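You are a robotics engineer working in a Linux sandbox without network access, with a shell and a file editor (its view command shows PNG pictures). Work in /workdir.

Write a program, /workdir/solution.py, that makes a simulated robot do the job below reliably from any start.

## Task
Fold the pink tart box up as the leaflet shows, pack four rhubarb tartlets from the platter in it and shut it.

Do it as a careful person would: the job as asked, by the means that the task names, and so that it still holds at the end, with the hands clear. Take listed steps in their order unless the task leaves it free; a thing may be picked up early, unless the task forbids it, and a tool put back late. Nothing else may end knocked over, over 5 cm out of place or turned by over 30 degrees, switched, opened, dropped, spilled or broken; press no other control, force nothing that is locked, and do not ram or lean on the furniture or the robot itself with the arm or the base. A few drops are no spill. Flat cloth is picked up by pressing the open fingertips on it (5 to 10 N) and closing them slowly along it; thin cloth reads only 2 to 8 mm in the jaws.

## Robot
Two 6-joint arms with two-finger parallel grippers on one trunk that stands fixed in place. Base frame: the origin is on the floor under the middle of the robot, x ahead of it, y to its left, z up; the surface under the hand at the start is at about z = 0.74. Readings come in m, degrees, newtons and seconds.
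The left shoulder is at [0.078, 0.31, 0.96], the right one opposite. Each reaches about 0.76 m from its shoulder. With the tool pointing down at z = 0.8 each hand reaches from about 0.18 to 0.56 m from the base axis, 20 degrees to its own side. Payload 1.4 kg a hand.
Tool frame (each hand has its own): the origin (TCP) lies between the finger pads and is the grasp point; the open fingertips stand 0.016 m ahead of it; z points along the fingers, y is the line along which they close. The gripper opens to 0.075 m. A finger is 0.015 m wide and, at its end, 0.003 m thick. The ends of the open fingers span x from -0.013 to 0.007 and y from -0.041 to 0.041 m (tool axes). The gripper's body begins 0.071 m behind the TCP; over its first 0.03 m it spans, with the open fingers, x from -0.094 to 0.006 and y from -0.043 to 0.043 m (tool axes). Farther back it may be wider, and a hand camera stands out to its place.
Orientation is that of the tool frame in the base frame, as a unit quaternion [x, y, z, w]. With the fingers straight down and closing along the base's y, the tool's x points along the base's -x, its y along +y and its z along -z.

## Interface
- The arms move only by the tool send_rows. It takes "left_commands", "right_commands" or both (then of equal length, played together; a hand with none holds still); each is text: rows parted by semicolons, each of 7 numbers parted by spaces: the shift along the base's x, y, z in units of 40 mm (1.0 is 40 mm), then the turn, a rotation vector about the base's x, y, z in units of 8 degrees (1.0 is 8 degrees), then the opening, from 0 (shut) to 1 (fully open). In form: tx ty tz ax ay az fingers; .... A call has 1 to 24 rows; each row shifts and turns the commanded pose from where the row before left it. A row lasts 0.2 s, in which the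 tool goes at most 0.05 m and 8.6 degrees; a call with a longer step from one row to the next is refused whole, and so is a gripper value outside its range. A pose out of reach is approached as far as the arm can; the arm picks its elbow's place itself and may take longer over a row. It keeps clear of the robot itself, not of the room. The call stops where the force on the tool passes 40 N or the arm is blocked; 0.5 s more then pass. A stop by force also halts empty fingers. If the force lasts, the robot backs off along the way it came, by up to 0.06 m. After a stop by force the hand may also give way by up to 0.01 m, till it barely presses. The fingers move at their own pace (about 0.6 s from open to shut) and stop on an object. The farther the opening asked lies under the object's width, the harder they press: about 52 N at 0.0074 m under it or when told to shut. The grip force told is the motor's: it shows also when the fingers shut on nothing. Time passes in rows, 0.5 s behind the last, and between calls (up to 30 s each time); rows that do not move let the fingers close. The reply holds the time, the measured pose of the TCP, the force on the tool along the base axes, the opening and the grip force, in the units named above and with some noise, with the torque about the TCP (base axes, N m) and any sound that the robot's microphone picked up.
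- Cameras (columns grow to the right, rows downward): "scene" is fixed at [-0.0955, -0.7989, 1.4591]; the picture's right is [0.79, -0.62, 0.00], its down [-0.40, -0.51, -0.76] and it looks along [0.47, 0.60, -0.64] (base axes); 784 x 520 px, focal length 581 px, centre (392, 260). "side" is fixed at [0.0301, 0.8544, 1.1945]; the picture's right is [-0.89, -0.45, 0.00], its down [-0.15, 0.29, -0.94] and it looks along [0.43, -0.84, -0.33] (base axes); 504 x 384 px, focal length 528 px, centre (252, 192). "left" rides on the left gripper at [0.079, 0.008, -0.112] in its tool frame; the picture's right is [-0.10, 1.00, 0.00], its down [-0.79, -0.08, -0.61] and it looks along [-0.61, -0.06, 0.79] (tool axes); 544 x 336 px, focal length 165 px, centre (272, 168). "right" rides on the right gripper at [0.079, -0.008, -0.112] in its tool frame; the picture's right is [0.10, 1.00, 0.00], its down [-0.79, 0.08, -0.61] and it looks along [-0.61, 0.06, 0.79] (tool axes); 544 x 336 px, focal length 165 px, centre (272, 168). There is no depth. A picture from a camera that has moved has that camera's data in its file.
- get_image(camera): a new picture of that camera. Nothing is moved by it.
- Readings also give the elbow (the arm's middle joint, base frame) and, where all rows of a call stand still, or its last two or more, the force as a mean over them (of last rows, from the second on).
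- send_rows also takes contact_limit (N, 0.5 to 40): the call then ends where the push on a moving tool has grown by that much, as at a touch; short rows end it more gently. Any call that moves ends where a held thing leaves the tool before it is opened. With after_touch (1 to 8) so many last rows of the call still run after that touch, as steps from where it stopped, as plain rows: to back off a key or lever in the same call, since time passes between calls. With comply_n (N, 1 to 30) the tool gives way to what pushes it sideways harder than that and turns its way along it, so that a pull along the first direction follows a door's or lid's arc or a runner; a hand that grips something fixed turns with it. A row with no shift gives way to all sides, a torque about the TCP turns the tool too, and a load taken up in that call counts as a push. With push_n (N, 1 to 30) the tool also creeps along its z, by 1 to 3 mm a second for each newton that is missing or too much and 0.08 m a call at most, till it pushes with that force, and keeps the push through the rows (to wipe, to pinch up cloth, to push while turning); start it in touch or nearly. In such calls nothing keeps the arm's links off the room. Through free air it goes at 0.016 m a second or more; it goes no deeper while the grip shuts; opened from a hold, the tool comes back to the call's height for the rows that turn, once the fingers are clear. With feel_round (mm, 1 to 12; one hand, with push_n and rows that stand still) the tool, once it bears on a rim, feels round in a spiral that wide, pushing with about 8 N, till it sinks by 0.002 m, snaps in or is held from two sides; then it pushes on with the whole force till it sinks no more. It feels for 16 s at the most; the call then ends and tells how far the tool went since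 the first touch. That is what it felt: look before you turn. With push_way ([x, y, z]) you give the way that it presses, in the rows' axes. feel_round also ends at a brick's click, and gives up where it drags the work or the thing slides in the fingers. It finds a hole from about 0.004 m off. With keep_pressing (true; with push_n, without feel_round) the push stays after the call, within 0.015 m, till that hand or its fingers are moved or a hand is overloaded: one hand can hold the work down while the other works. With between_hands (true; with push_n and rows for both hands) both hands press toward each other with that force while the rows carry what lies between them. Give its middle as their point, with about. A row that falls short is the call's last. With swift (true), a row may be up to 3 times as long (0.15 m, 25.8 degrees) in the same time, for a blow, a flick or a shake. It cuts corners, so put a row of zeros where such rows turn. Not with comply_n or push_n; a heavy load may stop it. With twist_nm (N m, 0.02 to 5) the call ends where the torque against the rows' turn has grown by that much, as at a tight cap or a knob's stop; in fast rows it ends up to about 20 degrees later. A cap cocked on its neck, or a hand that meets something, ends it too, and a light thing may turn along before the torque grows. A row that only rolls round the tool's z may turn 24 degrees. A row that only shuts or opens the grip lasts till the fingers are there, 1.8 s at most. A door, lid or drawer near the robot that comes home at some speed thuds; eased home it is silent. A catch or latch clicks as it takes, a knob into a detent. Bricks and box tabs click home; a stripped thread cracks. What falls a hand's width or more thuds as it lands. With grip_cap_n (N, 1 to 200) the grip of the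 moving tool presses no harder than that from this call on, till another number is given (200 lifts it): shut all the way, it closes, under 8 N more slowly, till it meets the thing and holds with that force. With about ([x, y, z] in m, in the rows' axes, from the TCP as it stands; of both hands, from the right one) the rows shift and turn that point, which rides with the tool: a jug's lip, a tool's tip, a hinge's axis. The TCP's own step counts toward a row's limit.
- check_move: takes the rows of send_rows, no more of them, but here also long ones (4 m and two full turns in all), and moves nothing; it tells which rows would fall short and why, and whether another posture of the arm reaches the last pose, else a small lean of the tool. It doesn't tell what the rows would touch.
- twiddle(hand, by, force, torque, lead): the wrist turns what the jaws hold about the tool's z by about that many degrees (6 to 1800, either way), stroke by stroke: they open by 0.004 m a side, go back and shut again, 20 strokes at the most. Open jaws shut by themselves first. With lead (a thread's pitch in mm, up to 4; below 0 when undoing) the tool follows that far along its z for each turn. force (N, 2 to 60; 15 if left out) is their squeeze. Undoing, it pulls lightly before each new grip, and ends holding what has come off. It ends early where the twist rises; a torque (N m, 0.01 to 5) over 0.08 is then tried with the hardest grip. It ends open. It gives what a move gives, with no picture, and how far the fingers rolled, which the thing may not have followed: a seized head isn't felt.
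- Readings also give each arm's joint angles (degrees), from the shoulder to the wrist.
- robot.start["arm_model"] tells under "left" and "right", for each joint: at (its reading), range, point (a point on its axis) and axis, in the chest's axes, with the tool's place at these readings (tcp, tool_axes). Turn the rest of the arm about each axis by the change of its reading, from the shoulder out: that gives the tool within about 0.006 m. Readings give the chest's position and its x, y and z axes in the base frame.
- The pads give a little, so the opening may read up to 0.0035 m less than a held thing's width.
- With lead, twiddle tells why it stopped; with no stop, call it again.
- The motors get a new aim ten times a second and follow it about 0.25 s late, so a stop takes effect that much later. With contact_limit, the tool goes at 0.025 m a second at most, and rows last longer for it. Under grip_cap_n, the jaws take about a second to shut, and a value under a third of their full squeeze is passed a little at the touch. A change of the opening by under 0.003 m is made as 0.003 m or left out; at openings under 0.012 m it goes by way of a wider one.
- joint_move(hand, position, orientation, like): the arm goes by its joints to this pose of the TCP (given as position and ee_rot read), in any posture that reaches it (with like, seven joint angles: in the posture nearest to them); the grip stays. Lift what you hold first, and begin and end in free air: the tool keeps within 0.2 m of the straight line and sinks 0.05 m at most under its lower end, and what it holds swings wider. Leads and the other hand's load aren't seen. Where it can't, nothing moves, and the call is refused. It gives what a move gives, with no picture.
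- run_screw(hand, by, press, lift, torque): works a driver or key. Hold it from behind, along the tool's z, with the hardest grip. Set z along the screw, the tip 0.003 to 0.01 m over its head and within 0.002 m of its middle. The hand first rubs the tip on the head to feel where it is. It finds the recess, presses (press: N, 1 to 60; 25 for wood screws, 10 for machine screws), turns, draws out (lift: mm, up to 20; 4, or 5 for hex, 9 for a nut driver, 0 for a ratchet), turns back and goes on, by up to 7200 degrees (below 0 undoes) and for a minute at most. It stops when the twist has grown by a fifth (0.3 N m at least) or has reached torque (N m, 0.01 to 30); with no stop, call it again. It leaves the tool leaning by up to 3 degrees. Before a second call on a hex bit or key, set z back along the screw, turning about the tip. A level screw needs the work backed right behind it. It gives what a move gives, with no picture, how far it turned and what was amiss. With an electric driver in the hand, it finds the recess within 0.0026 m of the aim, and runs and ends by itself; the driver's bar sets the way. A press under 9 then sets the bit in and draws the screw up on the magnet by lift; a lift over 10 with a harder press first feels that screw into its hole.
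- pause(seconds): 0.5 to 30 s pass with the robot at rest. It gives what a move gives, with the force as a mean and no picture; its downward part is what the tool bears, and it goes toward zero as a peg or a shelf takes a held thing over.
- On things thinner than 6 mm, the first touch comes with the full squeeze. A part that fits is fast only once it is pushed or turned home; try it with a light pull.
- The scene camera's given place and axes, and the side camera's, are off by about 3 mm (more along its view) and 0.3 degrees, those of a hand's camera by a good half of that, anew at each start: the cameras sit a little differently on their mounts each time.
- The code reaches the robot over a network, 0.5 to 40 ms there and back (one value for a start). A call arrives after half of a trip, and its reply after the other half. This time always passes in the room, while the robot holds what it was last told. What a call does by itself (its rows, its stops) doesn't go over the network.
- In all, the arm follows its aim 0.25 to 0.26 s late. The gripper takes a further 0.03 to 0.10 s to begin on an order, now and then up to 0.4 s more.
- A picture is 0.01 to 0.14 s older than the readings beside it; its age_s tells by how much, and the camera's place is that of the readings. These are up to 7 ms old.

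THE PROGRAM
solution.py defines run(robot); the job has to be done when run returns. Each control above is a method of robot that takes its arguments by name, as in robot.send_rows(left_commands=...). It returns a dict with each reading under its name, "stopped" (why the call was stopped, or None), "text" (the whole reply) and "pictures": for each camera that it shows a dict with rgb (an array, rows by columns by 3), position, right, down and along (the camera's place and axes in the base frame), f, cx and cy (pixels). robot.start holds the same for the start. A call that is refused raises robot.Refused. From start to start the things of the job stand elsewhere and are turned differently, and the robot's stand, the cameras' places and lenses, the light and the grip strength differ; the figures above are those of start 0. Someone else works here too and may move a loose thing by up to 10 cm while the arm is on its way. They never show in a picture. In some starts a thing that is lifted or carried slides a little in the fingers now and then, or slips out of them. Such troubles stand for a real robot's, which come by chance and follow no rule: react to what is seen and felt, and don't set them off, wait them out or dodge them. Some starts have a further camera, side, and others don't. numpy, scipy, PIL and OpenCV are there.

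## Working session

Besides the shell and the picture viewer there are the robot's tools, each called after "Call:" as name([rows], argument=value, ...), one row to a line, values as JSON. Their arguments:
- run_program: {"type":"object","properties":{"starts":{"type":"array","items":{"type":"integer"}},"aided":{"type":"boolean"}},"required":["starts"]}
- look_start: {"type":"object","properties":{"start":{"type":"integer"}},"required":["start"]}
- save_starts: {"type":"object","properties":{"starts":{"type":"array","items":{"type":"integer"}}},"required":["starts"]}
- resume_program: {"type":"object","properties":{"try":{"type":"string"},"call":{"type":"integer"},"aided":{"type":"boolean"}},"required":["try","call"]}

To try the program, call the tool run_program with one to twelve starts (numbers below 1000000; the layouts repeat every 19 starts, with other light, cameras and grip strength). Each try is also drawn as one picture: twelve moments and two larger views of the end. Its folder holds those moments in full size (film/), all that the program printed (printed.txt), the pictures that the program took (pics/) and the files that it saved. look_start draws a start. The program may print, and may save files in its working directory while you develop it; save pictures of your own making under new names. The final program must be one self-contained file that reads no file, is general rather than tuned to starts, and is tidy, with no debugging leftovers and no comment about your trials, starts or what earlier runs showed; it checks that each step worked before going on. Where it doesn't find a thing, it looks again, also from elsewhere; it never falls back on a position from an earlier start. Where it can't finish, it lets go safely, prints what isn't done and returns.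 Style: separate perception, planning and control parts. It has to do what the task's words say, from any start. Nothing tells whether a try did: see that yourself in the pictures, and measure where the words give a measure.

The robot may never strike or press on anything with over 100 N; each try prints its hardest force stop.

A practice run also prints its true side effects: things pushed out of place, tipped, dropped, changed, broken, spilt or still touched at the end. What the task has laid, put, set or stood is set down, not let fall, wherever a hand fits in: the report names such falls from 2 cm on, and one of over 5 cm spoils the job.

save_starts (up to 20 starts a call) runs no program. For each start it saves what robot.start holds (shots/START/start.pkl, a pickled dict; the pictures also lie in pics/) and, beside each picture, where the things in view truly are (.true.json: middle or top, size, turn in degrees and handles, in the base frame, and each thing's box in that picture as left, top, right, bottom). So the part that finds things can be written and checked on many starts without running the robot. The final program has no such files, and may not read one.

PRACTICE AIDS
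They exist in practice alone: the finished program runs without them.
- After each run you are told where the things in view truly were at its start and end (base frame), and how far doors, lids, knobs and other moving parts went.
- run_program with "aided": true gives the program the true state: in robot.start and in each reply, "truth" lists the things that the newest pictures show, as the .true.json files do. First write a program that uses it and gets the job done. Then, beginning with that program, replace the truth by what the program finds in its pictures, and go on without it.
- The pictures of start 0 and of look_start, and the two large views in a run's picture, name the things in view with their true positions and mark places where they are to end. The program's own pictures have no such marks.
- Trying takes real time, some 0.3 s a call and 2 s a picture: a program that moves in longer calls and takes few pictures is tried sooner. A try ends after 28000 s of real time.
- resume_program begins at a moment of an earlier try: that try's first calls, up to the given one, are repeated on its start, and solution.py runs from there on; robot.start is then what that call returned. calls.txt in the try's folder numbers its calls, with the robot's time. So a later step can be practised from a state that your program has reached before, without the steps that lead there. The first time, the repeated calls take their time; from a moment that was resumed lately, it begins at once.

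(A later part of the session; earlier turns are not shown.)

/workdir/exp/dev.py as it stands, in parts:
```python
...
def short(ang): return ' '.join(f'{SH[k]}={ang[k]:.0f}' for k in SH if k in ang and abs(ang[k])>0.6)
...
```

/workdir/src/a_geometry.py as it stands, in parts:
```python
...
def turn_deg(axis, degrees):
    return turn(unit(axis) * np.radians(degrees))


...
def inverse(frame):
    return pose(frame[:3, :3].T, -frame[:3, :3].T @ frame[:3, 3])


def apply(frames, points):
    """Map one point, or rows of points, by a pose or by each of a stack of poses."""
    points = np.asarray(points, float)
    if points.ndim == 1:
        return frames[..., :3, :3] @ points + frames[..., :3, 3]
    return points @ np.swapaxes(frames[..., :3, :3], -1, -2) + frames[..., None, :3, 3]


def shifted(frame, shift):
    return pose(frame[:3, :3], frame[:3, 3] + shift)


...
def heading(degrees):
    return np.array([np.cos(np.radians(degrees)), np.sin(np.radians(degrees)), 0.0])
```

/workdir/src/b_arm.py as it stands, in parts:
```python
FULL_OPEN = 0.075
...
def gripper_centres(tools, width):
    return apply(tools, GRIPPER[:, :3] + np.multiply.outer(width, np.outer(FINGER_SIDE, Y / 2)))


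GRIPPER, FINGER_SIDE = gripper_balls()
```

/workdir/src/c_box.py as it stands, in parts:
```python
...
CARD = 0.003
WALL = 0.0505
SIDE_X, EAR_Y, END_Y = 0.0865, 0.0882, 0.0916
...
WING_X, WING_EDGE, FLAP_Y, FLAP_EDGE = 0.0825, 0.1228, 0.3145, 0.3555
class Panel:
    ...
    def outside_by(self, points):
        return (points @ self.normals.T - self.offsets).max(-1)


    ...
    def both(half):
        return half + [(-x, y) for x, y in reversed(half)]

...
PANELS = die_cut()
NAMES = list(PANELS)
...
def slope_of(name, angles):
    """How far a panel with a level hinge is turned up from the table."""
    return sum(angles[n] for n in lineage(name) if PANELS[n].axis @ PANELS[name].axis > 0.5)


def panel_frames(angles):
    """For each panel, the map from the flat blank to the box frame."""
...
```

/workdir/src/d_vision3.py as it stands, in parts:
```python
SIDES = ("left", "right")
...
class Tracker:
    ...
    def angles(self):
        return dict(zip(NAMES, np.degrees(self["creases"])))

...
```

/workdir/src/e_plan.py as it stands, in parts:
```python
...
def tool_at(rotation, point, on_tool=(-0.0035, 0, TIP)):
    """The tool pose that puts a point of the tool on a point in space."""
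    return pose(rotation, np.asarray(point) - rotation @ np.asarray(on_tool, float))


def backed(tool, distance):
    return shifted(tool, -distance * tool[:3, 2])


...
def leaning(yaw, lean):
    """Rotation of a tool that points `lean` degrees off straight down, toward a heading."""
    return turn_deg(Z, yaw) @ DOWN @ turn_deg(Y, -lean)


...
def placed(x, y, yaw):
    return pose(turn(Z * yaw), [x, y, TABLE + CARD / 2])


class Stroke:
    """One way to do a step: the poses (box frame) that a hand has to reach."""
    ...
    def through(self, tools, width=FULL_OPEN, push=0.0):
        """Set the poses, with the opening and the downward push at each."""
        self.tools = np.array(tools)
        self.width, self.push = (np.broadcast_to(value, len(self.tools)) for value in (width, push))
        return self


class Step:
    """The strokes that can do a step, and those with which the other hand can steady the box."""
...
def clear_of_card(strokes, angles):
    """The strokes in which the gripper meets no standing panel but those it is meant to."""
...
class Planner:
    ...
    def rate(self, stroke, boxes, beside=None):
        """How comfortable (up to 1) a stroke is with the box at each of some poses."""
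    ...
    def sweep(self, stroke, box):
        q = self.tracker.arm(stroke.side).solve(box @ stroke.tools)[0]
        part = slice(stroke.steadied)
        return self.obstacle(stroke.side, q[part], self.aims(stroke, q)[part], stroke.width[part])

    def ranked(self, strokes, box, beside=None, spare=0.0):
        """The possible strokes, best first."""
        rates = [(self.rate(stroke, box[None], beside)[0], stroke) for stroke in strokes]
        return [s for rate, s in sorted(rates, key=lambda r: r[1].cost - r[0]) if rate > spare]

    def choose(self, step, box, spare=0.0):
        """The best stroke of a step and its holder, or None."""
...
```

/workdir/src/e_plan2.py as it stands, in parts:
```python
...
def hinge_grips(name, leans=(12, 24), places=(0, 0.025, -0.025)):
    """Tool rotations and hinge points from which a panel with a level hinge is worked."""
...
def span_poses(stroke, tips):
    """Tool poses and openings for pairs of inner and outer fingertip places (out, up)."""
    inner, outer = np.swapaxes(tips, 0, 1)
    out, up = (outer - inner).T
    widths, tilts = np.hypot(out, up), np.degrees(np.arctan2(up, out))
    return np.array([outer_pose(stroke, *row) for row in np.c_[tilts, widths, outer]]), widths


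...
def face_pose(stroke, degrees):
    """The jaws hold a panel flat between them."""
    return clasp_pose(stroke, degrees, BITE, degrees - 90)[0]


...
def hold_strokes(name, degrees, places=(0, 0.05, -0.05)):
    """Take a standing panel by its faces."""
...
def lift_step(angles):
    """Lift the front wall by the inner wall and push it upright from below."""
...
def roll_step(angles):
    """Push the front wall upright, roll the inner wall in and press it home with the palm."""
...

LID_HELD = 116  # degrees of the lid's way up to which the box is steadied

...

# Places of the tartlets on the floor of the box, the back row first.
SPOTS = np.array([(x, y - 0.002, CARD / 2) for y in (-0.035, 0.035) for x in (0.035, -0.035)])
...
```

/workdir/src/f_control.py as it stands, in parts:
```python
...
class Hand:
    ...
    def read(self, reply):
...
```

```bash
cd /workdir && cat src/d_vision.py src/d_vision2.py src/d_vision3.py src/d_vision4.py; cat fake.py; cat lib.py
```

```text
# =====================================================================================
# Perception
# =====================================================================================

TABLE = 0.74


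class Picture:
    """An image with its pinhole camera; `frame` is the camera's pose in the base frame."""

    def __init__(self, data):
        self.rgb = np.asarray(data["rgb"])
        axes = np.array([data["right"], data["down"], data["along"]], float).T
        self.frame = pose(Rotation.from_matrix(axes).as_matrix(), data["position"])
        self.focal = data["f"]
        self.centre = np.array([data["cx"], data["cy"]], float)
        smooth = cv2.GaussianBlur(self.rgb.astype(np.float32), (0, 0), 0.7)
        red, green, blue = np.moveaxis(smooth, -1, 0)
        self.grey = smooth.mean(-1)
        self.magenta = 0.42 * red + 0.58 * blue - green
        self.pink = self.magenta / (self.grey + 25)

    def project(self, points, frame=None):
        local = apply(inverse(self.frame if frame is None else frame), points)
        return self.centre + self.focal * local[..., :2] / np.maximum(local[..., 2:], 1e-3)

    def rays(self, pixels, frame=None):
        local = (np.asarray(pixels) - self.centre) / self.focal
        local = np.concatenate([local, np.ones_like(local[..., :1])], -1)
        return local @ (self.frame if frame is None else frame)[:3, :3].T

    def shows(self, pixels, border=2):
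        height, width = self.grey.shape
        return ((pixels >= border) & (pixels <= (width - 1 - border, height - 1 - border))).all(-1)


def sample(image, pixels):
    pixels = np.asarray(pixels, np.float32)
    grid = pixels if pixels.ndim == 3 else pixels[None]
    values = cv2.remap(image, grid, None, cv2.INTER_LINEAR, borderMode=cv2.BORDER_REPLICATE)
    return values if pixels.ndim == 3 else values[0]


def cast(frames, origin, rays):
    """Index of the first panel on each ray (-1 for none) and its depth."""
    depth, hit = np.full(len(rays), np.inf), np.full(len(rays), -1)
    for index, name in enumerate(NAMES):
        start, way = apply(inverse(frames[name]), origin), rays @ frames[name][:3, :3]
        t = (np.sign(start[2]) * CARD / 2 - start[2]) / (way[:, 2] + 1e-12)
        found = (t > 0) & (t < depth) & (PANELS[name].outside_by(start + t[:, None] * way) < 0)
        depth[found], hit[found] = t[found], index
    return hit, depth


def rim_samples(spacing=0.005):
    """Points along the outline of each panel with their outward normals (flat blank)."""
    result = {}
    for name, panel in PANELS.items():
        points, normals = [], []
        for corner, edge, normal in zip(panel.outline, panel.edges, panel.normals):
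            count = max(1, int(np.linalg.norm(edge) / spacing))
            points += [corner + edge * (i + 0.5) / count for i in range(count)]
            normals += [normal] * count
        points, normals = np.array(points), np.array(normals)
        beyond = points + 0.0003 * normals
        crease = np.any([p.outside_by(beyond) < 0 for p in PANELS.values()], 0)
        result[name] = points, normals, crease
    return result


RIMS = rim_samples()
CARRIES = np.array([[crease in lineage(name) for crease in NAMES] for name in NAMES])


class Edges:
    """The edges of the box that a camera (pose in the box frame) should see."""

    def __init__(self, picture, camera, angles):
        self.picture, self.camera = picture, camera
        self.frames = panel_frames(angles)
        eye = camera[:3, 3]
        parts = []
        for index, name in enumerate(NAMES):
            frame = self.frames[name]
            points, normals, crease = RIMS[name]
            face = np.sign(apply(inverse(frame), eye)[2])
            points = apply(frame, points + face * CARD / 2 * Z)
            parts.append((points, normals @ frame[:3, :3].T, np.cross(Z, normals) @ frame[:3, :3].T,
                          crease, np.full(len(points), index)))
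        points, outward, along, crease, panel = map(np.concatenate, zip(*parts))
        pixels = picture.project(points, camera)
        across = unit((picture.project(points + 1e-4 * along, camera) - pixels)[:, ::-1] * (1, -1))
        spread = ((picture.project(points + 1e-3 * outward, camera) - pixels) * across).sum(1)
        across *= np.sign(spread)[:, None]
        depth = (points - eye) @ camera[:3, 2]
        inside, _ = cast(self.frames, eye, picture.rays(pixels - 1.5 * across, camera))
        close, close_depth = cast(self.frames, eye, picture.rays(pixels + 1.5 * across, camera))
        beyond, _ = cast(self.frames, eye, picture.rays(pixels + 5 * across, camera))
        seen = picture.shows(pixels, 4) & (depth > 0.03) & (inside == panel)
        seen &= close_depth > depth - 0.004
        self.points, self.pixels, self.across = points[seen], pixels[seen], across[seen]
        self.panel, self.crease, self.outward = panel[seen], crease[seen], outward[seen]
        self.outline = ((close < 0) & (beyond < 0))[seen]

    def match(self, reach):
        """How many pixels outward each edge is seen, and whether it is seen at all."""
        steps = np.arange(-reach - 3, reach + 3.01, 0.5)
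        line = self.pixels[:, None] + steps[:, None] * self.across[:, None]
        pink = sample(self.picture.pink, line)
        drop = pink[:, 4:-8] - pink[:, 8:-4]
        fits = (pink[:, :-12] > 0.1) & (pink[:, :-12] < 0.32) & (pink[:, 12:] < -0.02)
        fits &= self.picture.shows(line[:, 6:-6])
        score = drop * fits * (1 - 0.5 * (steps[6:-6] / reach) ** 2)
        best = np.clip(score.argmax(1), 1, drop.shape[1] - 2)
        rows = np.arange(len(best))
        a, b, c = (drop[rows, best + k] for k in (-1, 0, 1))
        fine = np.clip(0.5 * (a - c) / np.minimum(a - 2 * b + c, -1e-6), -1, 1)
        return steps[6:-6][best] + 0.5 * fine, (score[rows, best] > 0.04) & self.outline

    def slopes(self):
        """Pixels outward for a twist of the box (m, rad) and for each crease (rad)."""
        rotation = self.camera[:3, :3]
        local = (self.points - self.camera[:3, 3]) @ rotation
        gradient = np.c_[self.across, -(self.across * local[:, :2]).sum(1) / local[:, 2]]
        gradient = (gradient * self.picture.focal / local[:, 2:]) @ rotation.T
        twist = np.c_[gradient, np.cross(self.points, gradient)]
        screws = []
        for name in NAMES:
            axis = self.frames[name][:3, :3] @ PANELS[name].axis
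            screws.append(np.r_[np.cross(apply(self.frames[name], PANELS[name].pivot), axis), axis])
        return twist, twist @ np.array(screws).T * CARRIES[self.panel]


SIDES = ("left", "right")


def camera_mount(side):
    """Nominal pose of a hand camera in its tool frame."""
    s = 1 if side == "left" else -1
    axes = [[-0.0974 * s, 0.9953, 0], [-0.787, -0.077 * s, -0.6121], [-0.6092, -0.0597 * s, 0.7908]]
    return pose(Rotation.from_matrix(np.array(axes).T).as_matrix(), [0.079, 0.0077 * s, -0.112])


def twist_map(axes, centre):
    """Twists about the origin for shifts along, and turns about, `axes` at `centre`."""
    return np.block([[axes, np.cross(centre, axes.T).T], [np.zeros((3, 3)), axes]])


class Tracker:
    """A Kalman filter over the box (place, creases) and the errors of arms and cameras."""
    PASSING = np.radians([0.1, 0.1, 0.1, 0.15, 0.15, 0.15])
    RESTING = np.array([0.0003, 0.002, 0.002])

    def __init__(self, arms):
        self.arms = arms
        rad = np.radians
        blocks = {"place": (0, [0.1, 0.1, 0.5]), "rest": (0, self.RESTING),
                  "creases": (0, np.full(len(NAMES), 1e-3))}
        for side in SIDES:
            blocks[side, "foot"] = 0, [0.02, 0.006, 0.008, *rad([0.7, 0.9, 0.2])]
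            blocks[side, "zero"] = 0, rad([0.5, 0.9, 0.9, 3.5, 1.5, 2.5])
            blocks[side, "play"] = -rad([0.17, 0.11, 0.05, 0.1, 0.09, 0.02]), rad([0.04] * 6)
            blocks[side, "sag"] = rad([0, 0.06, 0.04, 0.5, 0.7, 0]), rad([0.03] * 3 + [0.25] * 3)
            blocks[side, "passing"] = 0, self.PASSING
            blocks[side, "mount"] = 0, [0.0013] * 3 + [0.0025] * 3
        for camera in ("scene", "side"):
            blocks[camera, "mount"] = 0, [0.003, 0.003, 0.006] + [0.005] * 3
        self.at, mean, spread = {}, [], []
        for key, (value, sigma) in blocks.items():
            self.at[key] = np.arange(len(mean), len(mean) + len(sigma))
            mean += list(np.broadcast_to(value, len(sigma)))
            spread += list(sigma)
        self.state, self.covariance = np.array(mean, float), np.diag(np.square(spread))
        for side in SIDES:
            self.bound_tool_error(side)

    def bound_tool_error(self, side):
        """Whatever the joints' errors, the tool is read to within a centimetre or so."""
        tool, slope = self.tool(side, np.radians([0, 25, 100, 55, 90, 0]), np.zeros(6))
        slope = (twist_map(np.eye(3), -tool[:3, 3]) @ slope)[:3]
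        cross = self.covariance @ slope.T
        self.covariance -= cross @ np.linalg.solve(slope @ cross + 0.008 ** 2 * np.eye(3), cross.T)

    def __getitem__(self, key):
        return self.state[self.at[key]]

    @property
    def box(self):
        (x, y, yaw), (z, roll, pitch) = self["place"], self["rest"]
        return pose(turn([roll, pitch, 0]) @ turn(Z * yaw), [x, y, TABLE + CARD / 2 + z])

    @property
    def angles(self):
        return dict(zip(NAMES, np.degrees(self["creases"])))

    def reset(self, index, value, sigma):
        self.state[index] = value
        self.covariance[index, :] = self.covariance[:, index] = 0
        self.covariance[index, index] = np.square(sigma)

    def expect_box(self, place=None, shift=0.003):
        """The box may have moved by about `shift`, from where it was or from `place`."""
        index = self.at["place"]
        if place is not None:
            self.state[index] = place
        self.covariance[index, index] += np.square([shift, shift, 8 * shift])
        self.reset(self.at["rest"], 0, self.RESTING)

    def expect_crease(self, name, degrees=None, sigma=10):
        degrees = self.angles[name] if degrees is None else degrees
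        self.reset(self.at["creases"][NAMES.index(name)], np.radians(degrees), np.radians(sigma))

    def crease_sigma(self, name):
        index = self.at["creases"][NAMES.index(name)]
        return np.degrees(np.sqrt(self.covariance[index, index]))

    def arm_moved(self, side, change):
        """What a picture told about an arm's passing error fades as the arm moves."""
        index = self.at[side, "passing"]
        keep = np.exp(-np.abs(change).max() / np.radians(25))
        self.state[index] *= keep
        self.covariance[index, :] *= keep
        self.covariance[:, index] *= keep
        self.covariance[index, index] += (1 - keep ** 2) * self.PASSING ** 2

    def joint_error(self, side, q, direction):
        """True joint angles less the motors' readings."""
        return (self[side, "zero"] + self[side, "passing"] + self[side, "play"] * direction
                + self[side, "sag"] * self.arms[side].weight_torques(q))

    def arm(self, side):
        """An arm as it truly stands."""
        foot, arm = self[side, "foot"], self.arms[side]
        centre = arm.points[0]
        motion = pose(turn(foot[3:]), centre + foot[:3]) @ pose(None, -centre)
        return arm.displaced(motion, self[side, "zero"])

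    def tool(self, side, q, direction):
        """A tool's true pose for motor readings, and its twist for each entry of the state."""
        arm, slope = self.arm(side), np.zeros((6, len(self.state)))
        tool, jac = arm.jacobian(q + self.joint_error(side, q, direction))
        jac = twist_map(np.eye(3), tool[:3, 3]) @ jac
        slope[:, self.at[side, "foot"]] = twist_map(np.eye(3), arm.points[0])
        slope[:, self.at[side, "zero"]] = slope[:, self.at[side, "passing"]] = jac
        slope[:, self.at[side, "play"]] = jac * direction
        slope[:, self.at[side, "sag"]] = jac * arm.weight_torques(q)
        return tool, slope

    def camera(self, picture):
        """A picture's true camera pose, and its twist for each entry of the state."""
        name, frame, slope = picture.name, picture.frame, np.zeros((6, len(self.state)))
        if name in SIDES:
            tool, slope = self.tool(name, *picture.joints[name])
            frame = tool @ camera_mount(name)
        mount = self[name, "mount"]
        frame = frame @ pose(turn(mount[3:]), mount[:3])
        slope[:, self.at[name, "mount"]] = twist_map(frame[:3, :3], frame[:3, 3])
        return frame, slope

    def view(self, picture):
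        """The camera in the box frame, and the box's apparent twist for each entry."""
        frame, slope = self.camera(picture)
        box = self.box
        own = twist_map(np.eye(3), box[:3, 3])
        slope = -slope
        slope[:, self.at["place"]], slope[:, self.at["rest"]] = own[:, [0, 1, 5]], own[:, 2:5]
        back = inverse(box)
        return back @ frame, twist_map(back[:3, :3], back[:3, 3]) @ slope

    def update(self, pictures, reaches=(16, 10, 6, 4, 3, 2), start=None):
        """Fit the model's edges to the pictures. Returns the share of edges that fit."""
        prior, information = self.state.copy(), np.linalg.inv(self.covariance)
        if start is not None:
            self.state = start.copy()
        for reach in reaches:
            slopes, offsets, expected = [], [], 0
            for picture in pictures:
                camera, slope = self.view(picture)
                edges = Edges(picture, camera, self.angles)
                if len(edges.pixels) == 0:
                    continue
                offset, found = edges.match(reach)
                twist, creases = edges.slopes()
                slope = twist @ slope
                slope[:, self.at["creases"]] = creases
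                slopes.append(slope[found])
                offsets.append(offset[found])
                expected += edges.outline.sum()
            if not slopes:
                self.state = prior
                return 0.0
            slope, offset = np.vstack(slopes), np.concatenate(offsets)
            step = np.zeros(len(prior))
            for scale in (2, 3, 4, 4):
                weight = 1 / (1 + ((offset - slope @ step) * scale / reach) ** 2) / (0.7 * reach)
                normal = information + (slope.T * weight) @ slope
                step = np.linalg.solve(
                    normal, (slope.T * weight) @ offset + information @ (prior - self.state))
            self.state = self.state + step
        self.covariance = np.linalg.inv(normal)
        return (np.abs(offset - slope @ step) < 1).sum() / max(expected, 1)


TART_RADIUS, TART_HEIGHT, PLATTER = 0.0275, 0.023, 0.008


class Plan:
    """A grid over a level rectangle, onto which pictures are rectified."""

    def __init__(self, low, high, step):
        self.low, self.step = np.array(low[:2]), step
        axes = [np.arange(a, b, step) for a, b in zip(low[:2], high[:2])]
        self.points = np.stack(np.meshgrid(*axes), -1)

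    def pixels(self, picture, frame, height):
        """Where a picture shows each grid point at a height, and whether it does."""
        points = np.dstack([self.points, np.full(self.points.shape[:2], height)])
        pixels = np.clip(picture.project(points, frame), -9, 9999)
        return pixels, picture.shows(pixels)

    def disc(self, radius, hole=-1.0):
        span = np.arange(-int(radius / self.step), int(radius / self.step) + 1) * self.step
        distance = np.hypot(*np.meshgrid(span, span))
        return ((distance <= radius) & (distance > hole)).astype(np.uint8)

    def share(self, mask, radius, hole=-1.0):
        """The share of a disc or ring round each grid point that a mask covers."""
        disc = self.disc(radius, hole)
        return cv2.filter2D(mask.astype(np.float32), -1, disc / disc.sum(), borderType=cv2.BORDER_CONSTANT)


def find_tartlets(picture, frame, base, low=(0.1, -0.6), high=(0.8, 0.6)):
    """Middles of the bottoms of the tartlets that stand at a height: red sticks in a yellow ring."""
    plan = Plan(low, high, 0.002)
    pixels, shown = plan.pixels(picture, frame, base + TART_HEIGHT)
    red, green, blue = np.moveaxis(sample(picture.rgb, pixels).astype(np.float32) + 8, -1, 0)
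    fruit = np.clip((red / green - 1.7) / 0.4, 0, 1) * (red > 1.7 * blue) * (blue > 0.62 * green) * shown
    pastry = (green > 1.25 * blue) & (red > green) & shown
    middle = plan.share(fruit, 0.02)
    score = (middle - 2 * plan.share(fruit, 0.032, 0.024)) * (plan.share(pastry, 0.025, 0.02) > 0.55)
    found = []
    while score.max() > 0.16:
        centre = plan.points.reshape(-1, 2)[score.argmax()]
        distance = length(plan.points - centre)
        weights = fruit * (distance < 0.025)
        found.append([*np.tensordot(weights, plan.points, 2) / weights.sum(), base])
        score[distance < 0.045] = 0
    return np.reshape(found, (-1, 3))


def tart_distance(points, spots):
    """Distance of points from the nearest of some tartlets."""
    offsets = points[..., None, :] - spots
    beside = np.maximum(length(offsets[..., :2]) - TART_RADIUS, 0)
    return np.hypot(beside, np.maximum(offsets[..., 2] - TART_HEIGHT, 0)).min(-1, initial=1.0)


# dry run of solution.py on an ideal robot, to catch plain errors
import sys,pickle,numpy as np,os,time
os.makedirs('/tmp/fk',exist_ok=True); os.chdir('/tmp/fk')
G={}; exec(compile(open('/workdir/solution.py').read(),'/workdir/solution.py','exec'),G)
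st=pickle.load(open(f'/workdir/shots/{sys.argv[1] if len(sys.argv)>1 else 16}/start.pkl','rb'))
def send(self,hand,aims,opening=None,**o):
    hand.aim=aims[-1]; hand.motors=aims[-1]-np.where(hand.lead>0,*hand.friction)*hand.lead
    if opening is not None: hand.opening=float(np.ravel(opening)[-1]); hand.width=max(hand.opening,.002)
    self.robot.n+=1; self.robot.t+=.2*len(aims)+.5
    return True
_a=G['Hand'].aims; G['Hand'].aims=lambda s,p,*f:_a(s,p)
G['Rig'].send=send; G['Rig'].wait=lambda s,t:setattr(s.robot,'t',s.robot.t+t); G['Job'].look=lambda *a,**k:True
class Rb:
    start=st; Refused=Exception
    def get_image(s,camera): return {'pictures':st['pictures']}
    def pause(s,seconds): return st
t=time.time(); G['run'](Rb()); print('cpu',round(time.time()-t,1))
import glob,pickle,sys,json
from PIL import Image
for _f in sorted(glob.glob('/workdir/src/*.py')): exec(compile(open(_f).read(),_f,'exec'))
np.set_printoptions(precision=4,suppress=True,linewidth=190)
def sheet(ims,cols,path='/workdir/v/a.png'):
    h=max(i.shape[0] for i in ims); w=max(i.shape[1] for i in ims)
    W=np.zeros((h*((len(ims)+cols-1)//cols),w*cols,3),np.uint8)
    for k,i in enumerate(ims):
        if i.ndim==2: i=np.dstack([i]*3)
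        W[k//cols*h:k//cols*h+i.shape[0],k%cols*w:k%cols*w+i.shape[1]]=np.clip(i,0,255)
    Image.fromarray(W).save(path)
def fitcam(p,cam,angles={},reaches=(24,16,10,6,4,3,2,2)):
    c0=cam.copy()
    for reach in reaches:
        e=Edges(p,cam,angles)
        if len(e.pixels)<5: return cam,None,None,None
        r,ok=e.match(reach); J=e.slopes()[0]
        d=np.zeros(6)
        for it in range(4):
            w=ok/(1+((r-J@d)/(reach/(2 if it==0 else 5)))**2)
            Hh=(J.T*w)@J+np.diag([1/.02**2]*3+[1/.1**2]*3)*reach
            d=np.linalg.solve(Hh,(J.T*w)@r)
        cam=inverse(pose(turn(d[3:]),d[:3]))@cam
    return cam,e,(r-J@d,ok),Hh
def draw(p,cam,angles={},sc=2,col=(0,255,0)):
    im=cv2.resize(p.rgb,None,fx=sc,fy=sc,interpolation=cv2.INTER_CUBIC)
    e=Edges(p,cam,angles)
    for px,o in zip(e.pixels,e.outline): cv2.circle(im,tuple(np.round((px+.5)*sc-.5).astype(int)),1,col if o else (0,0,255),-1)
    return im
def boxpose(x,y,a): return pose(turn(Z*a),[x,y,TABLE+CARD/2])
exec(open('/workdir/exp/dev.py').read())
def loadpic(f):
    name,d,j,w,truth,tr=pickle.load(open(f,'rb')); p=Picture(d); p.name=name; p.joints=j; p.widths=w; p.truth=truth
    return p,unflat(tr,{})
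def toolpose(tr,p,side):
    q,d=p.joints[side]; return tr.tool(side,q,d)[0]
```

```bash
cd /workdir && cat exp/e29.py exp/e22.py exp/e21.py; cat vp.py; ls runs | tail -12; ls runs/080_start16
```

```text
def run(robot):
    job=back(robot,'076_start16/back'); A=lambda: job.tracker.angles; rig=job.rig
    job.release()
    s=job.prepare(lid_step(A())); print(s.side,s.yaw,s.lean,s.roll)
    hand=job.begin(s,0.0); job.look(hand.side); box=job.tracker.box
    a=slope_of('lid',A())-3
    for b in (100,116,40):
        rig.glide(hand,[box@lid_pose(s,x) for x in np.linspace(a,b,2+int(abs(b-a)/5))],step=0.02,rest=1); a=b
        snap(rig,'side'); job.note(str(b),hand)
        if b==116: rig.wait(SET_TIME)
    job.let_go(hand,0.0); job.look('right','side'); job.release(); ck(job,'up')
    T=[(0.37,0.319),(0.386,0.232),(0.294,0.215),(0.278,0.302)]
    for t,sp in zip(T,SPOTS):
        job.pack(np.r_[t,.748],sp)
    ck(job,'packed')
def run(robot):
    job=back(robot,'048_start16/lifted'); rig=job.rig; st=job.stroke; hand=rig.hands['left']
    job.roll_in(hand,st); job.release(); ck(job,'rolled')
def run(robot):
    job=back(robot,'052_start16/sides'); A=lambda: job.tracker.angles
    job.flatten(job.prepare(flatten_step(A(),'flap',174)))
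    E=['near back ear','far back ear','far front ear','near front ear']
    for k,n in enumerate(E):
        job.fold_ear(job.prepare(ear_step(A(),n),(ear_step(A(),m) for m in E[k+1:])))
    job.release(); ck(job,'ears'); print(short(A()))
    job.roll_front(job.prepare(front_step(A()))); job.release(); ck(job,'rolled')
import sys,glob,re
from PIL import Image
d=sorted(glob.glob(f'/workdir/runs/{int(sys.argv[1].split("_")[0]):03d}_start'+(sys.argv[1].split("_")[1] if '_' in sys.argv[1] else '*')))[0]
fs=sorted(glob.glob(d+'/p0*.pk'))
if len(sys.argv)>2:
    want=set()
    for a in sys.argv[2:]:
        a=a.split('-'); want|=set(range(int(a[0]),int(a[-1])+1))
    fs=[f for f in fs if int(re.search(r'p(\d+)_',f.split('/')[-1]).group(1)) in want]
import pickle,numpy as np,cv2
ims=[]
for f in fs:
    name,dd=pickle.load(open(f,'rb'))[:2]; im=dd['rgb']
    if name in('left','right'): im=im[::-1,::-1]
    im=(255*(im/255)**0.75).astype('u1')
    sc=min(600/im.shape[1],380/im.shape[0]); im=cv2.resize(im,None,fx=sc,fy=sc,interpolation=cv2.INTER_CUBIC)
    cv2.putText(im,f.split('/')[-1][1:-3],(5,18),0,.6,(255,255,0),2); ims.append(im)
cols=3 if len(ims)!=4 else 2; cols=min(cols,len(ims)); W=np.zeros((380*((len(ims)+cols-1)//cols),600*cols,3),'u1')
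for k,i in enumerate(ims): W[k//cols*380:k//cols*380+i.shape[0],k%cols*600:k%cols*600+i.shape[1]]=i
Image.fromarray(W).save('/workdir/v/a.png')
069_start16
070_start16
071_start16
072_start16
073_start16
074_start16
075_start16
076_start16
077_start16
078_start16
079_start16
080_start16
calls.txt
film
film.png
half.ck
p0428_left.pk
p0435_left.pk
p0438_left.pk
p0440_left.pk
p0445_left.pk
p0448_left.pk
p0453_right.pk
p0459_right.pk
p0462_right.pk
p0465_left.pk
p0472_left.pk
p0475_left.pk
p0477_left.pk
p0481_right.pk
p0483_side.pk
p0485_side.pk
p0487_left.pk
p0490_side.pk
p0492_side.pk
p0494_side.pk
p0496_side.pk
p0498_side.pk
p0500_side.pk
p0504_side.pk
packed.ck
pics
printed.txt
solution.py
```

View /workdir/start0/pics/000_scene.png

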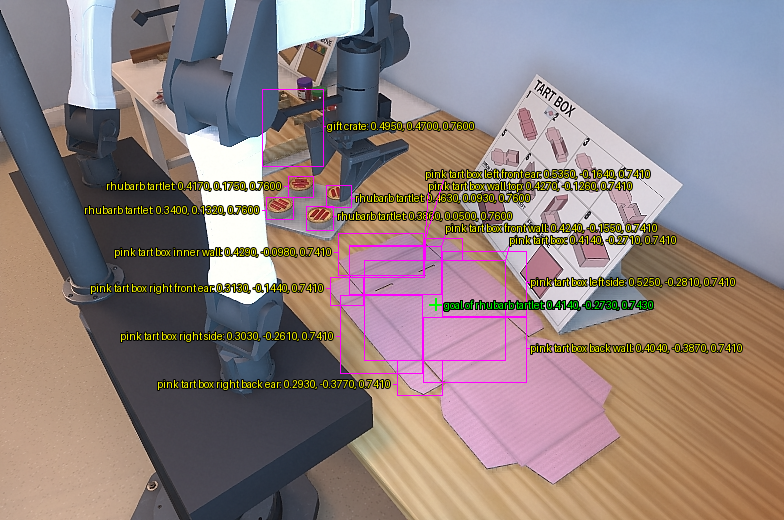

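```bash
cd /workdir && cat t22.py; python3 - <<'E'
s=open('src/e_plan2.py').read()
a=s.index('LID_HELD = 116'); b=s.index('# Places of the tartlets')
new='''# Degrees of the lid's way: up to the first the box is held, at the second the hands change over.
LID_UP, LID_HANDED = 104, 150


def lid_angles(degrees):
    """The back wall rises first, then the lid goes over; 180 degrees is shut."""
    back = np.interp(degrees, (0, 25, LID_UP), (0, 25, 90))
    return {"back": back, "lid": degrees - back}


def lid_frame(degrees):
    return panel_frames(lid_angles(degrees))["lid"]


def tray_holds(angles):
    """Grips on the locked walls that leave the lid room to go past upright."""
    sides = [stroke for wall in ("near", "far") for stroke in hold_strokes(wall, 88, (0.05, 0.072))]
    fronts = hold_strokes("front", 90)
    for stroke in fronts:
        stroke.through([shifted(tool, -0.0035 * Y) for tool in stroke.tools], stroke.width).cost += 0.6
    return clear_of_card(sides + fronts, {**angles, **lid_angles(LID_UP + 10)})


# Angles of the back wall and the lid while the hand on the flap lifts both.
BACK_LIFT = [(0, 0), (8, 8), (20, 12), (36, 12), (52, 12), (66, 12), (46, 6), (26, 0)]


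def back_step(angles):
    """Lift the lid by its flap, which bends the back wall up."""
    strokes = hinge_grips("flap", (15, 30, 45), (0, -0.04))
    for stroke in strokes:
        grip = face_pose(stroke, angles["flap"] + 5)
        tools = [panel_frames({"back": back, "lid": lid})["lid"] @ grip for back, lid in BACK_LIFT]
        stroke.through([backed(tools[0], 0.06), *tools, backed(tools[-1], 0.06)], 0.04)
    return Step(angles, strokes, tray_holds(angles))


def lid_pose(stroke, degrees):
    """The shut fingers touch the outside of the lid, and slide toward its hinge as it goes down."""
    lid, over = lid_frame(degrees), np.interp(degrees, (LID_UP, LID_HANDED), (0, 1))
    lean = np.interp(degrees, (70, LID_HANDED), (stroke.lean, 35))
    rotation = leaning(stroke.yaw + 35 * over, lean) @ turn_deg(Z, stroke.roll)
    tool = tool_at(rotation, apply(lid, (0.03 * over - 0.056, 0.07 * over + 0.03 - FLAP_Y, -CARD / 2)))
    centres, radii = gripper_centres(inverse(lid) @ tool, 0.0), GRIPPER[:, 3]
    beside = np.maximum(PANELS["lid"].outside_by(centres), 0)
    above = beside < radii
    depth = (centres[above, 2] + np.sqrt(radii[above] ** 2 - beside[above] ** 2)).max() + CARD / 2
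    return shifted(tool, -depth * lid[:3, 2])


def lid_step(angles):
    """Push the back wall upright and the lid on over the box."""
    strokes, start = [], slope_of("lid", angles) - 3
    for side, yaw, lean, roll in itertools.product(SIDES, (-20, 0, 20, 40), (50, 60, 70), (70, 90)):
        stroke = Stroke(side, abs(yaw - 10) / 100 + abs(lean - 60) / 100, NAMES, yaw=yaw, lean=lean, roll=roll, steadied=7)
        tools = [lid_pose(stroke, a) for a in (*np.linspace(start, LID_UP, 6), 120, 135, LID_HANDED)]
        strokes.append(stroke.through([backed(tools[0], 0.06), *tools], 0.0))
    return Step(angles, strokes, tray_holds(angles))


def backstop_strokes():
    """The shut fingertips stand behind the back wall."""
    strokes = []
    for side, yaw, lean, roll in itertools.product(SIDES, (45, 65, 90), (25, 40), (30, 60, 90)):
        tool = tool_at(leaning(yaw, lean) @ turn_deg(Z, roll), (0, -END_Y, 0.033))
        centres = gripper_centres(tool, 0.0)
        ahead = (centres[:, 1] + GRIPPER[:, 3])[centres[:, 2] < WALL].max() + END_Y + CARD / 2
        tool = shifted(tool, -ahead * Y)
        strokes.append(Stroke(side, abs(yaw - roll) / 200, ["back", "lid"], kind="backstop").through(
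            [shifted(tool, (0, -0.03, 0.04)), shifted(tool, -0.012 * Y), tool], 0.0))
    return strokes


# One fingertip keeps the lid down while the other folds the flap in behind the front wall:
# degrees of the lid's way and of the flap, and how far from its hinge the flap is touched.
TUCK = [(150, 42, 0.032), (159, 46, 0.032), (159, 70, 0.032), (159, 90, 0.031), (160, 107, 0.03),
        (166, 107, 0.028), (171, 105, 0.023)]


def tuck_step(angles):
    """Tuck the flap in and press the lid shut."""
    def point(name, degrees, flap, beyond):
        frame = panel_frames({**lid_angles(degrees), "flap": flap})[name]
        return apply(frame, (0, -FLAP_Y - beyond, -CARD / 2))[1:] - (END_Y, 0)

    tips = [(point("lid", degrees, 0, -0.04), point("flap", degrees, *flap)) for degrees, *flap in TUCK]
    tips += [(point("lid", degrees, 0, -0.04), outer) for degrees, outer in
             ((173, (-0.004, 0.057)), (177, (0.008, 0.055)), (180, (0.014, 0.05)))]
    strokes = hinge_grips("front", (12, 24), (0, -0.02))
    for stroke in strokes:
        stroke.way, stroke.widths = span_poses(stroke, tips)
        stroke.touches = NAMES
        stroke.through([backed(stroke.way[0], 0.04), *stroke.way], [FULL_OPEN, *stroke.widths])
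    return Step({**angles, **lid_angles(160)}, strokes, backstop_strokes())


'''
open('src/e_plan2.py','w').write(s[:a]+new+s[b:])
E
cat > t24.py <<'E'
exec(open('/workdir/lib.py').read())
job=back(None,'080_start16/packed'); pl=job.planner; A=job.tracker.angles; A['flap']=63; print(short(A), job.tracker['place'])
st=tuck_step(A); print(len(st.strokes),len(st.holders)); s=st.strokes[0]
print(s.widths, np.degrees(np.arcsin(s.way[:,1,2])))
ls=lid_step(A); print(len(ls.strokes),len(ls.holders))
for x,y,yaw in [(0.38,-0.1,10),(0.38,-0.16,15),(0.36,-0.13,20),(0.40,-0.1,25),(0.34,-0.1,0),(0.42,-0.08,0),(0.36,-0.19,20)]:
    box=placed(x,y,np.radians(yaw)); c=pl.choose(st,box)
    if not c: print(x,y,yaw,None); continue
    t,h=c; first=Stroke(t.side).through(t.tools[:3]); ob=pl.sweep(first,box)
    ok=[s for s in pl.ranked(ls.strokes,box) if s.side!=t.side and pl.rate(Stroke(s.side).through(s.tools[-1:],0.),box[None],ob)[0]>0]
    c2=pl.choose(ls,box)
    print(x,y,yaw,t.side,round(t.cost,2),pl.rate(t,box[None]),pl.rate(h,box[None],pl.sweep(t,box)),len(pl.ranked(ls.strokes,box)),len(ok),c2 and (c2[0].yaw,c2[0].lean,c2[0].roll,c2[1].name,c2[1].cost,c2[0] in ok))
E
python3 t24.py
```

```text
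import sys,pickle
G={}; exec(compile(open('/workdir/solution.py').read(),'solution.py','exec'),G); globals().update(G)
job=back(None,'076_start16/back'); tr=job.tracker; P=job.planner; A=tr.angles; print(short(A),tr['place'])
xs=np.arange(.28,.49,.04); ys=np.arange(-.33,-.02,.05); yaws=(-30,-15,0,15,30)
boxes=np.array([placed(x,y,np.radians(w)) for x in xs for w in yaws for y in ys])
for nm,st in (('shut21',lid_step({**A,'back':21,'lid':0})),('shut16',lid_step({**A,'back':16,'lid':0}))):
    print(nm,len(st.strokes))
    R=np.array([P.rate(s,boxes) for s in st.strokes]); M=R.max(0).reshape(len(xs),len(yaws),len(ys))
    for i,x in enumerate(xs): print(f'{x:.2f}','   '.join(''.join('.' if v<=0 else str(min(9,int(v*10))) for v in r) for r in M[i]))
    if 'shut' in nm: print([(s.yaw,s.lean,s.roll,int((r>.3).sum()),int(1e3*apply(s.tools[1],TIPS)[2])) for s,r in zip(st.strokes,R) if s.side=='right'])
N=89 F=90 fr=90 top=84 in=95 bk=40 lid=10 flap=63 NF=90 NB=91 FF=82 FB=91 NW=91 FW=90 [ 0.417  -0.1584  0.2517]
40 36
[0.0684 0.0675 0.0609 0.0527 0.0448 0.0439 0.0429 0.0489 0.0589 0.0645] [ 11.4039   0.6534  -9.6769 -17.0657 -23.1579 -26.8159 -25.1795 -12.8344  -3.5476  -1.5098]
48 42
0.38 -0.1 10 left 0.34 [1.] [1.] 14 5 (20, 60, 90, 'near', 0.21899999999999997, False)
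0.38 -0.16 15 None
0.36 -0.13 20 None
0.4 -0.1 25 None
0.34 -0.1 0 left 0.12 [0.0819] [1.] 1 0 (40, 50, 90, 'far', np.float64(0.21899999999999997), False)
0.42 -0.08 0 left 0.3 [1.] [1.] 10 0 (20, 60, 90, 'near', 0.21899999999999997, False)
0.36 -0.19 20 None
```

```bash
cd /workdir && python3 - <<'E'
s=open('src/e_plan2.py').read()
a=s.index('# One fingertip keeps the lid down'); b=s.index('# Places of the tartlets')
new='''# One fingertip keeps the lid down while the other folds the flap in behind the front wall:
# degrees of the lid's way and of the flap, and how far from its hinge the flap is touched.
TUCK = [(160, 52, 0.033), (160, 72, 0.032), (160, 90, 0.031), (161, 107, 0.03),
        (166, 107, 0.028), (171, 105, 0.023)]


def tuck_step(angles):
    """Tuck the flap in and press the lid shut."""
    def point(degrees, flap=0, beyond=-0.028):
        frame = panel_frames({**lid_angles(degrees), "flap": flap})["flap"]
        return apply(frame, (0, -FLAP_Y - beyond, -CARD / 2))[1:] - (END_Y, 0)

    def spanning(degrees, tilt, width):
        return point(degrees), point(degrees) + width * heading(tilt)[:2]

    tips = [spanning(LID_HANDED, -20, FULL_OPEN), spanning(160, -20, FULL_OPEN), spanning(160, -6, FULL_OPEN),
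            *[(point(at[0]), point(*at)) for at in TUCK],
            spanning(173, -20, 0.04), spanning(175, -11, 0.055), spanning(180, -11, 0.06)]
    strokes = hinge_grips("front", (15, 30), (0, -0.025))
    for stroke in strokes:
        stroke.way, stroke.widths = span_poses(stroke, tips)
        stroke.touches = NAMES
        stroke.through([backed(stroke.way[0], 0.04), *stroke.way], [FULL_OPEN, *stroke.widths])
    return Step({**angles, **lid_angles(160)}, strokes, backstop_strokes())


'''
open('src/e_plan2.py','w').write(s[:a]+new+s[b:])
E
cat >> t24.py <<'E'
xs=np.arange(.28,.49,.04); ys=np.arange(-.27,-.02,.03); yaws=(-30,-15,0,15,30)
boxes=np.array([placed(x,y,np.radians(w)) for x in xs for w in yaws for y in ys])
B={**A,'back':0,'lid':0,'flap':0,'near wing':0,'far wing':0}
for nm,st in (('tuck',st),('lid',ls),('back',back_step({**A,'back':0,'lid':0})),('roll',roll_step({**B,'front':50,'top':5,'inner':58,'near':78,'far':78})),('lift',lift_step({**B,'front':0,'top':5,'inner':58,'near':78,'far':78}))):
    print(nm,len(st.strokes))
    R=np.array([pl.rate(s,boxes) for s in st.strokes if s.side==('right' if nm in('lid','back') else 'left')]); M=R.max(0).reshape(len(xs),len(yaws),len(ys))
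    for i,x in enumerate(xs): print(f'{x:.2f}','   '.join(''.join('.' if v<=0 else str(min(9,int(v*10))) for v in r) for r in M[i]))
E
python3 t24.py
```

```text
N=89 F=90 fr=90 top=84 in=95 bk=40 lid=10 flap=63 NF=90 NB=91 FF=82 FB=91 NW=91 FW=90 [ 0.417  -0.1584  0.2517]
40 36
[0.075  0.075  0.075  0.0562 0.0504 0.0439 0.0369 0.0357 0.0337 0.04   0.055  0.06  ] [-20.     -20.      -6.      -8.2358 -18.676  -27.7702 -36.994  -39.5    -36.7324 -20.     -11.     -11.    ]
48 42
0.38 -0.1 10 left 0.0 [1.] [1.] 14 14 (20, 60, 90, 'near', 0.21899999999999997, True)
0.38 -0.16 15 left 0.0 [1.] [1.] 18 18 (0, 60, 70, 'far', np.float64(0.21899999999999997), True)
0.36 -0.13 20 left 0.0 [1.] [1.] 19 19 (0, 60, 90, 'far', np.float64(0.21899999999999997), True)
0.4 -0.1 25 left 0.0 [1.] [1.] 24 24 (0, 60, 70, 'far', np.float64(0.21899999999999997), True)
0.34 -0.1 0 left 0.0 [1.] [1.] 1 1 (40, 50, 90, 'far', np.float64(0.21899999999999997), True)
0.42 -0.08 0 left 0.0 [1.] [1.] 10 10 (20, 60, 90, 'near', 0.21899999999999997, True)
0.36 -0.19 20 left 0.0 [1.] [1.] 18 18 (0, 60, 70, 'far', np.float64(0.21899999999999997), True)
tuck 40
0.28 199999999   ..9999999   ..8999999   069999999   .........
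0.32 999999999   299999999   659999999   299999999   999999997
0.36 999999999   999999999   799999999   .99999999   .99999999
0.40 999999999   999999999   999999999   .99999999   ..9999999
0.44 .99999999   .99999999   .99999999   .99999999   ...999999
0.48 ..9999999   ..9999999   ..9999999   ..9999999   ...999999
lid 48
0.28 .........   1........   2210.....   332487777   449999999
0.32 .........   74.......   979997543   999999999   999999999
0.36 .........   991......   999999999   999999999   999999999
0.40 .........   999843321   999999999   999999999   999999999
0.44 910......   999999999   999999999   999999999   999999999
0.48 9998841..   999999999   999999999   999999999   999999999
back 50
0.28 .........   97.......   9997.....   999999999   499999999
0.32 .........   97.......   999992...   999999999   .99999999
0.36 .........   990......   99999995.   999999999   ..9999999
0.40 .........   9996.....   999999999   999999999   ...999999
0.44 6........   99995....   999999999   999999999   .........
0.48 8........   99999999.   999999999   .99999999   .........
roll 12
0.28 .....4991   .........   .........   .........   .........
0.32 ......191   .....899.   .........   .44330...   .........
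0.36 ........4   ......390   ....59991   .99973...   ..67788..
0.40 .........   ........3   ......791   ..7599990   ..999996.
0.44 .........   .........   ........4   ...0.2996   ...999994
0.48 .........   .........   .........   ........6   ....99999
lift 18
0.28 69999999.   .599999..   ..44554..   .........   .........
0.32 999999997   49999992.   .899996..   .........   .........
0.36 999999999   99999999.   .999999..   3999993..   .33342...
0.40 .99999999   599999999   79999994.   .899999..   .2999960.
0.44 ..7666666   .99999999   .99999994   .9999993.   ..999997.
0.48 .........   ..5999999   ..9999999   .79999993   ...99999.
```

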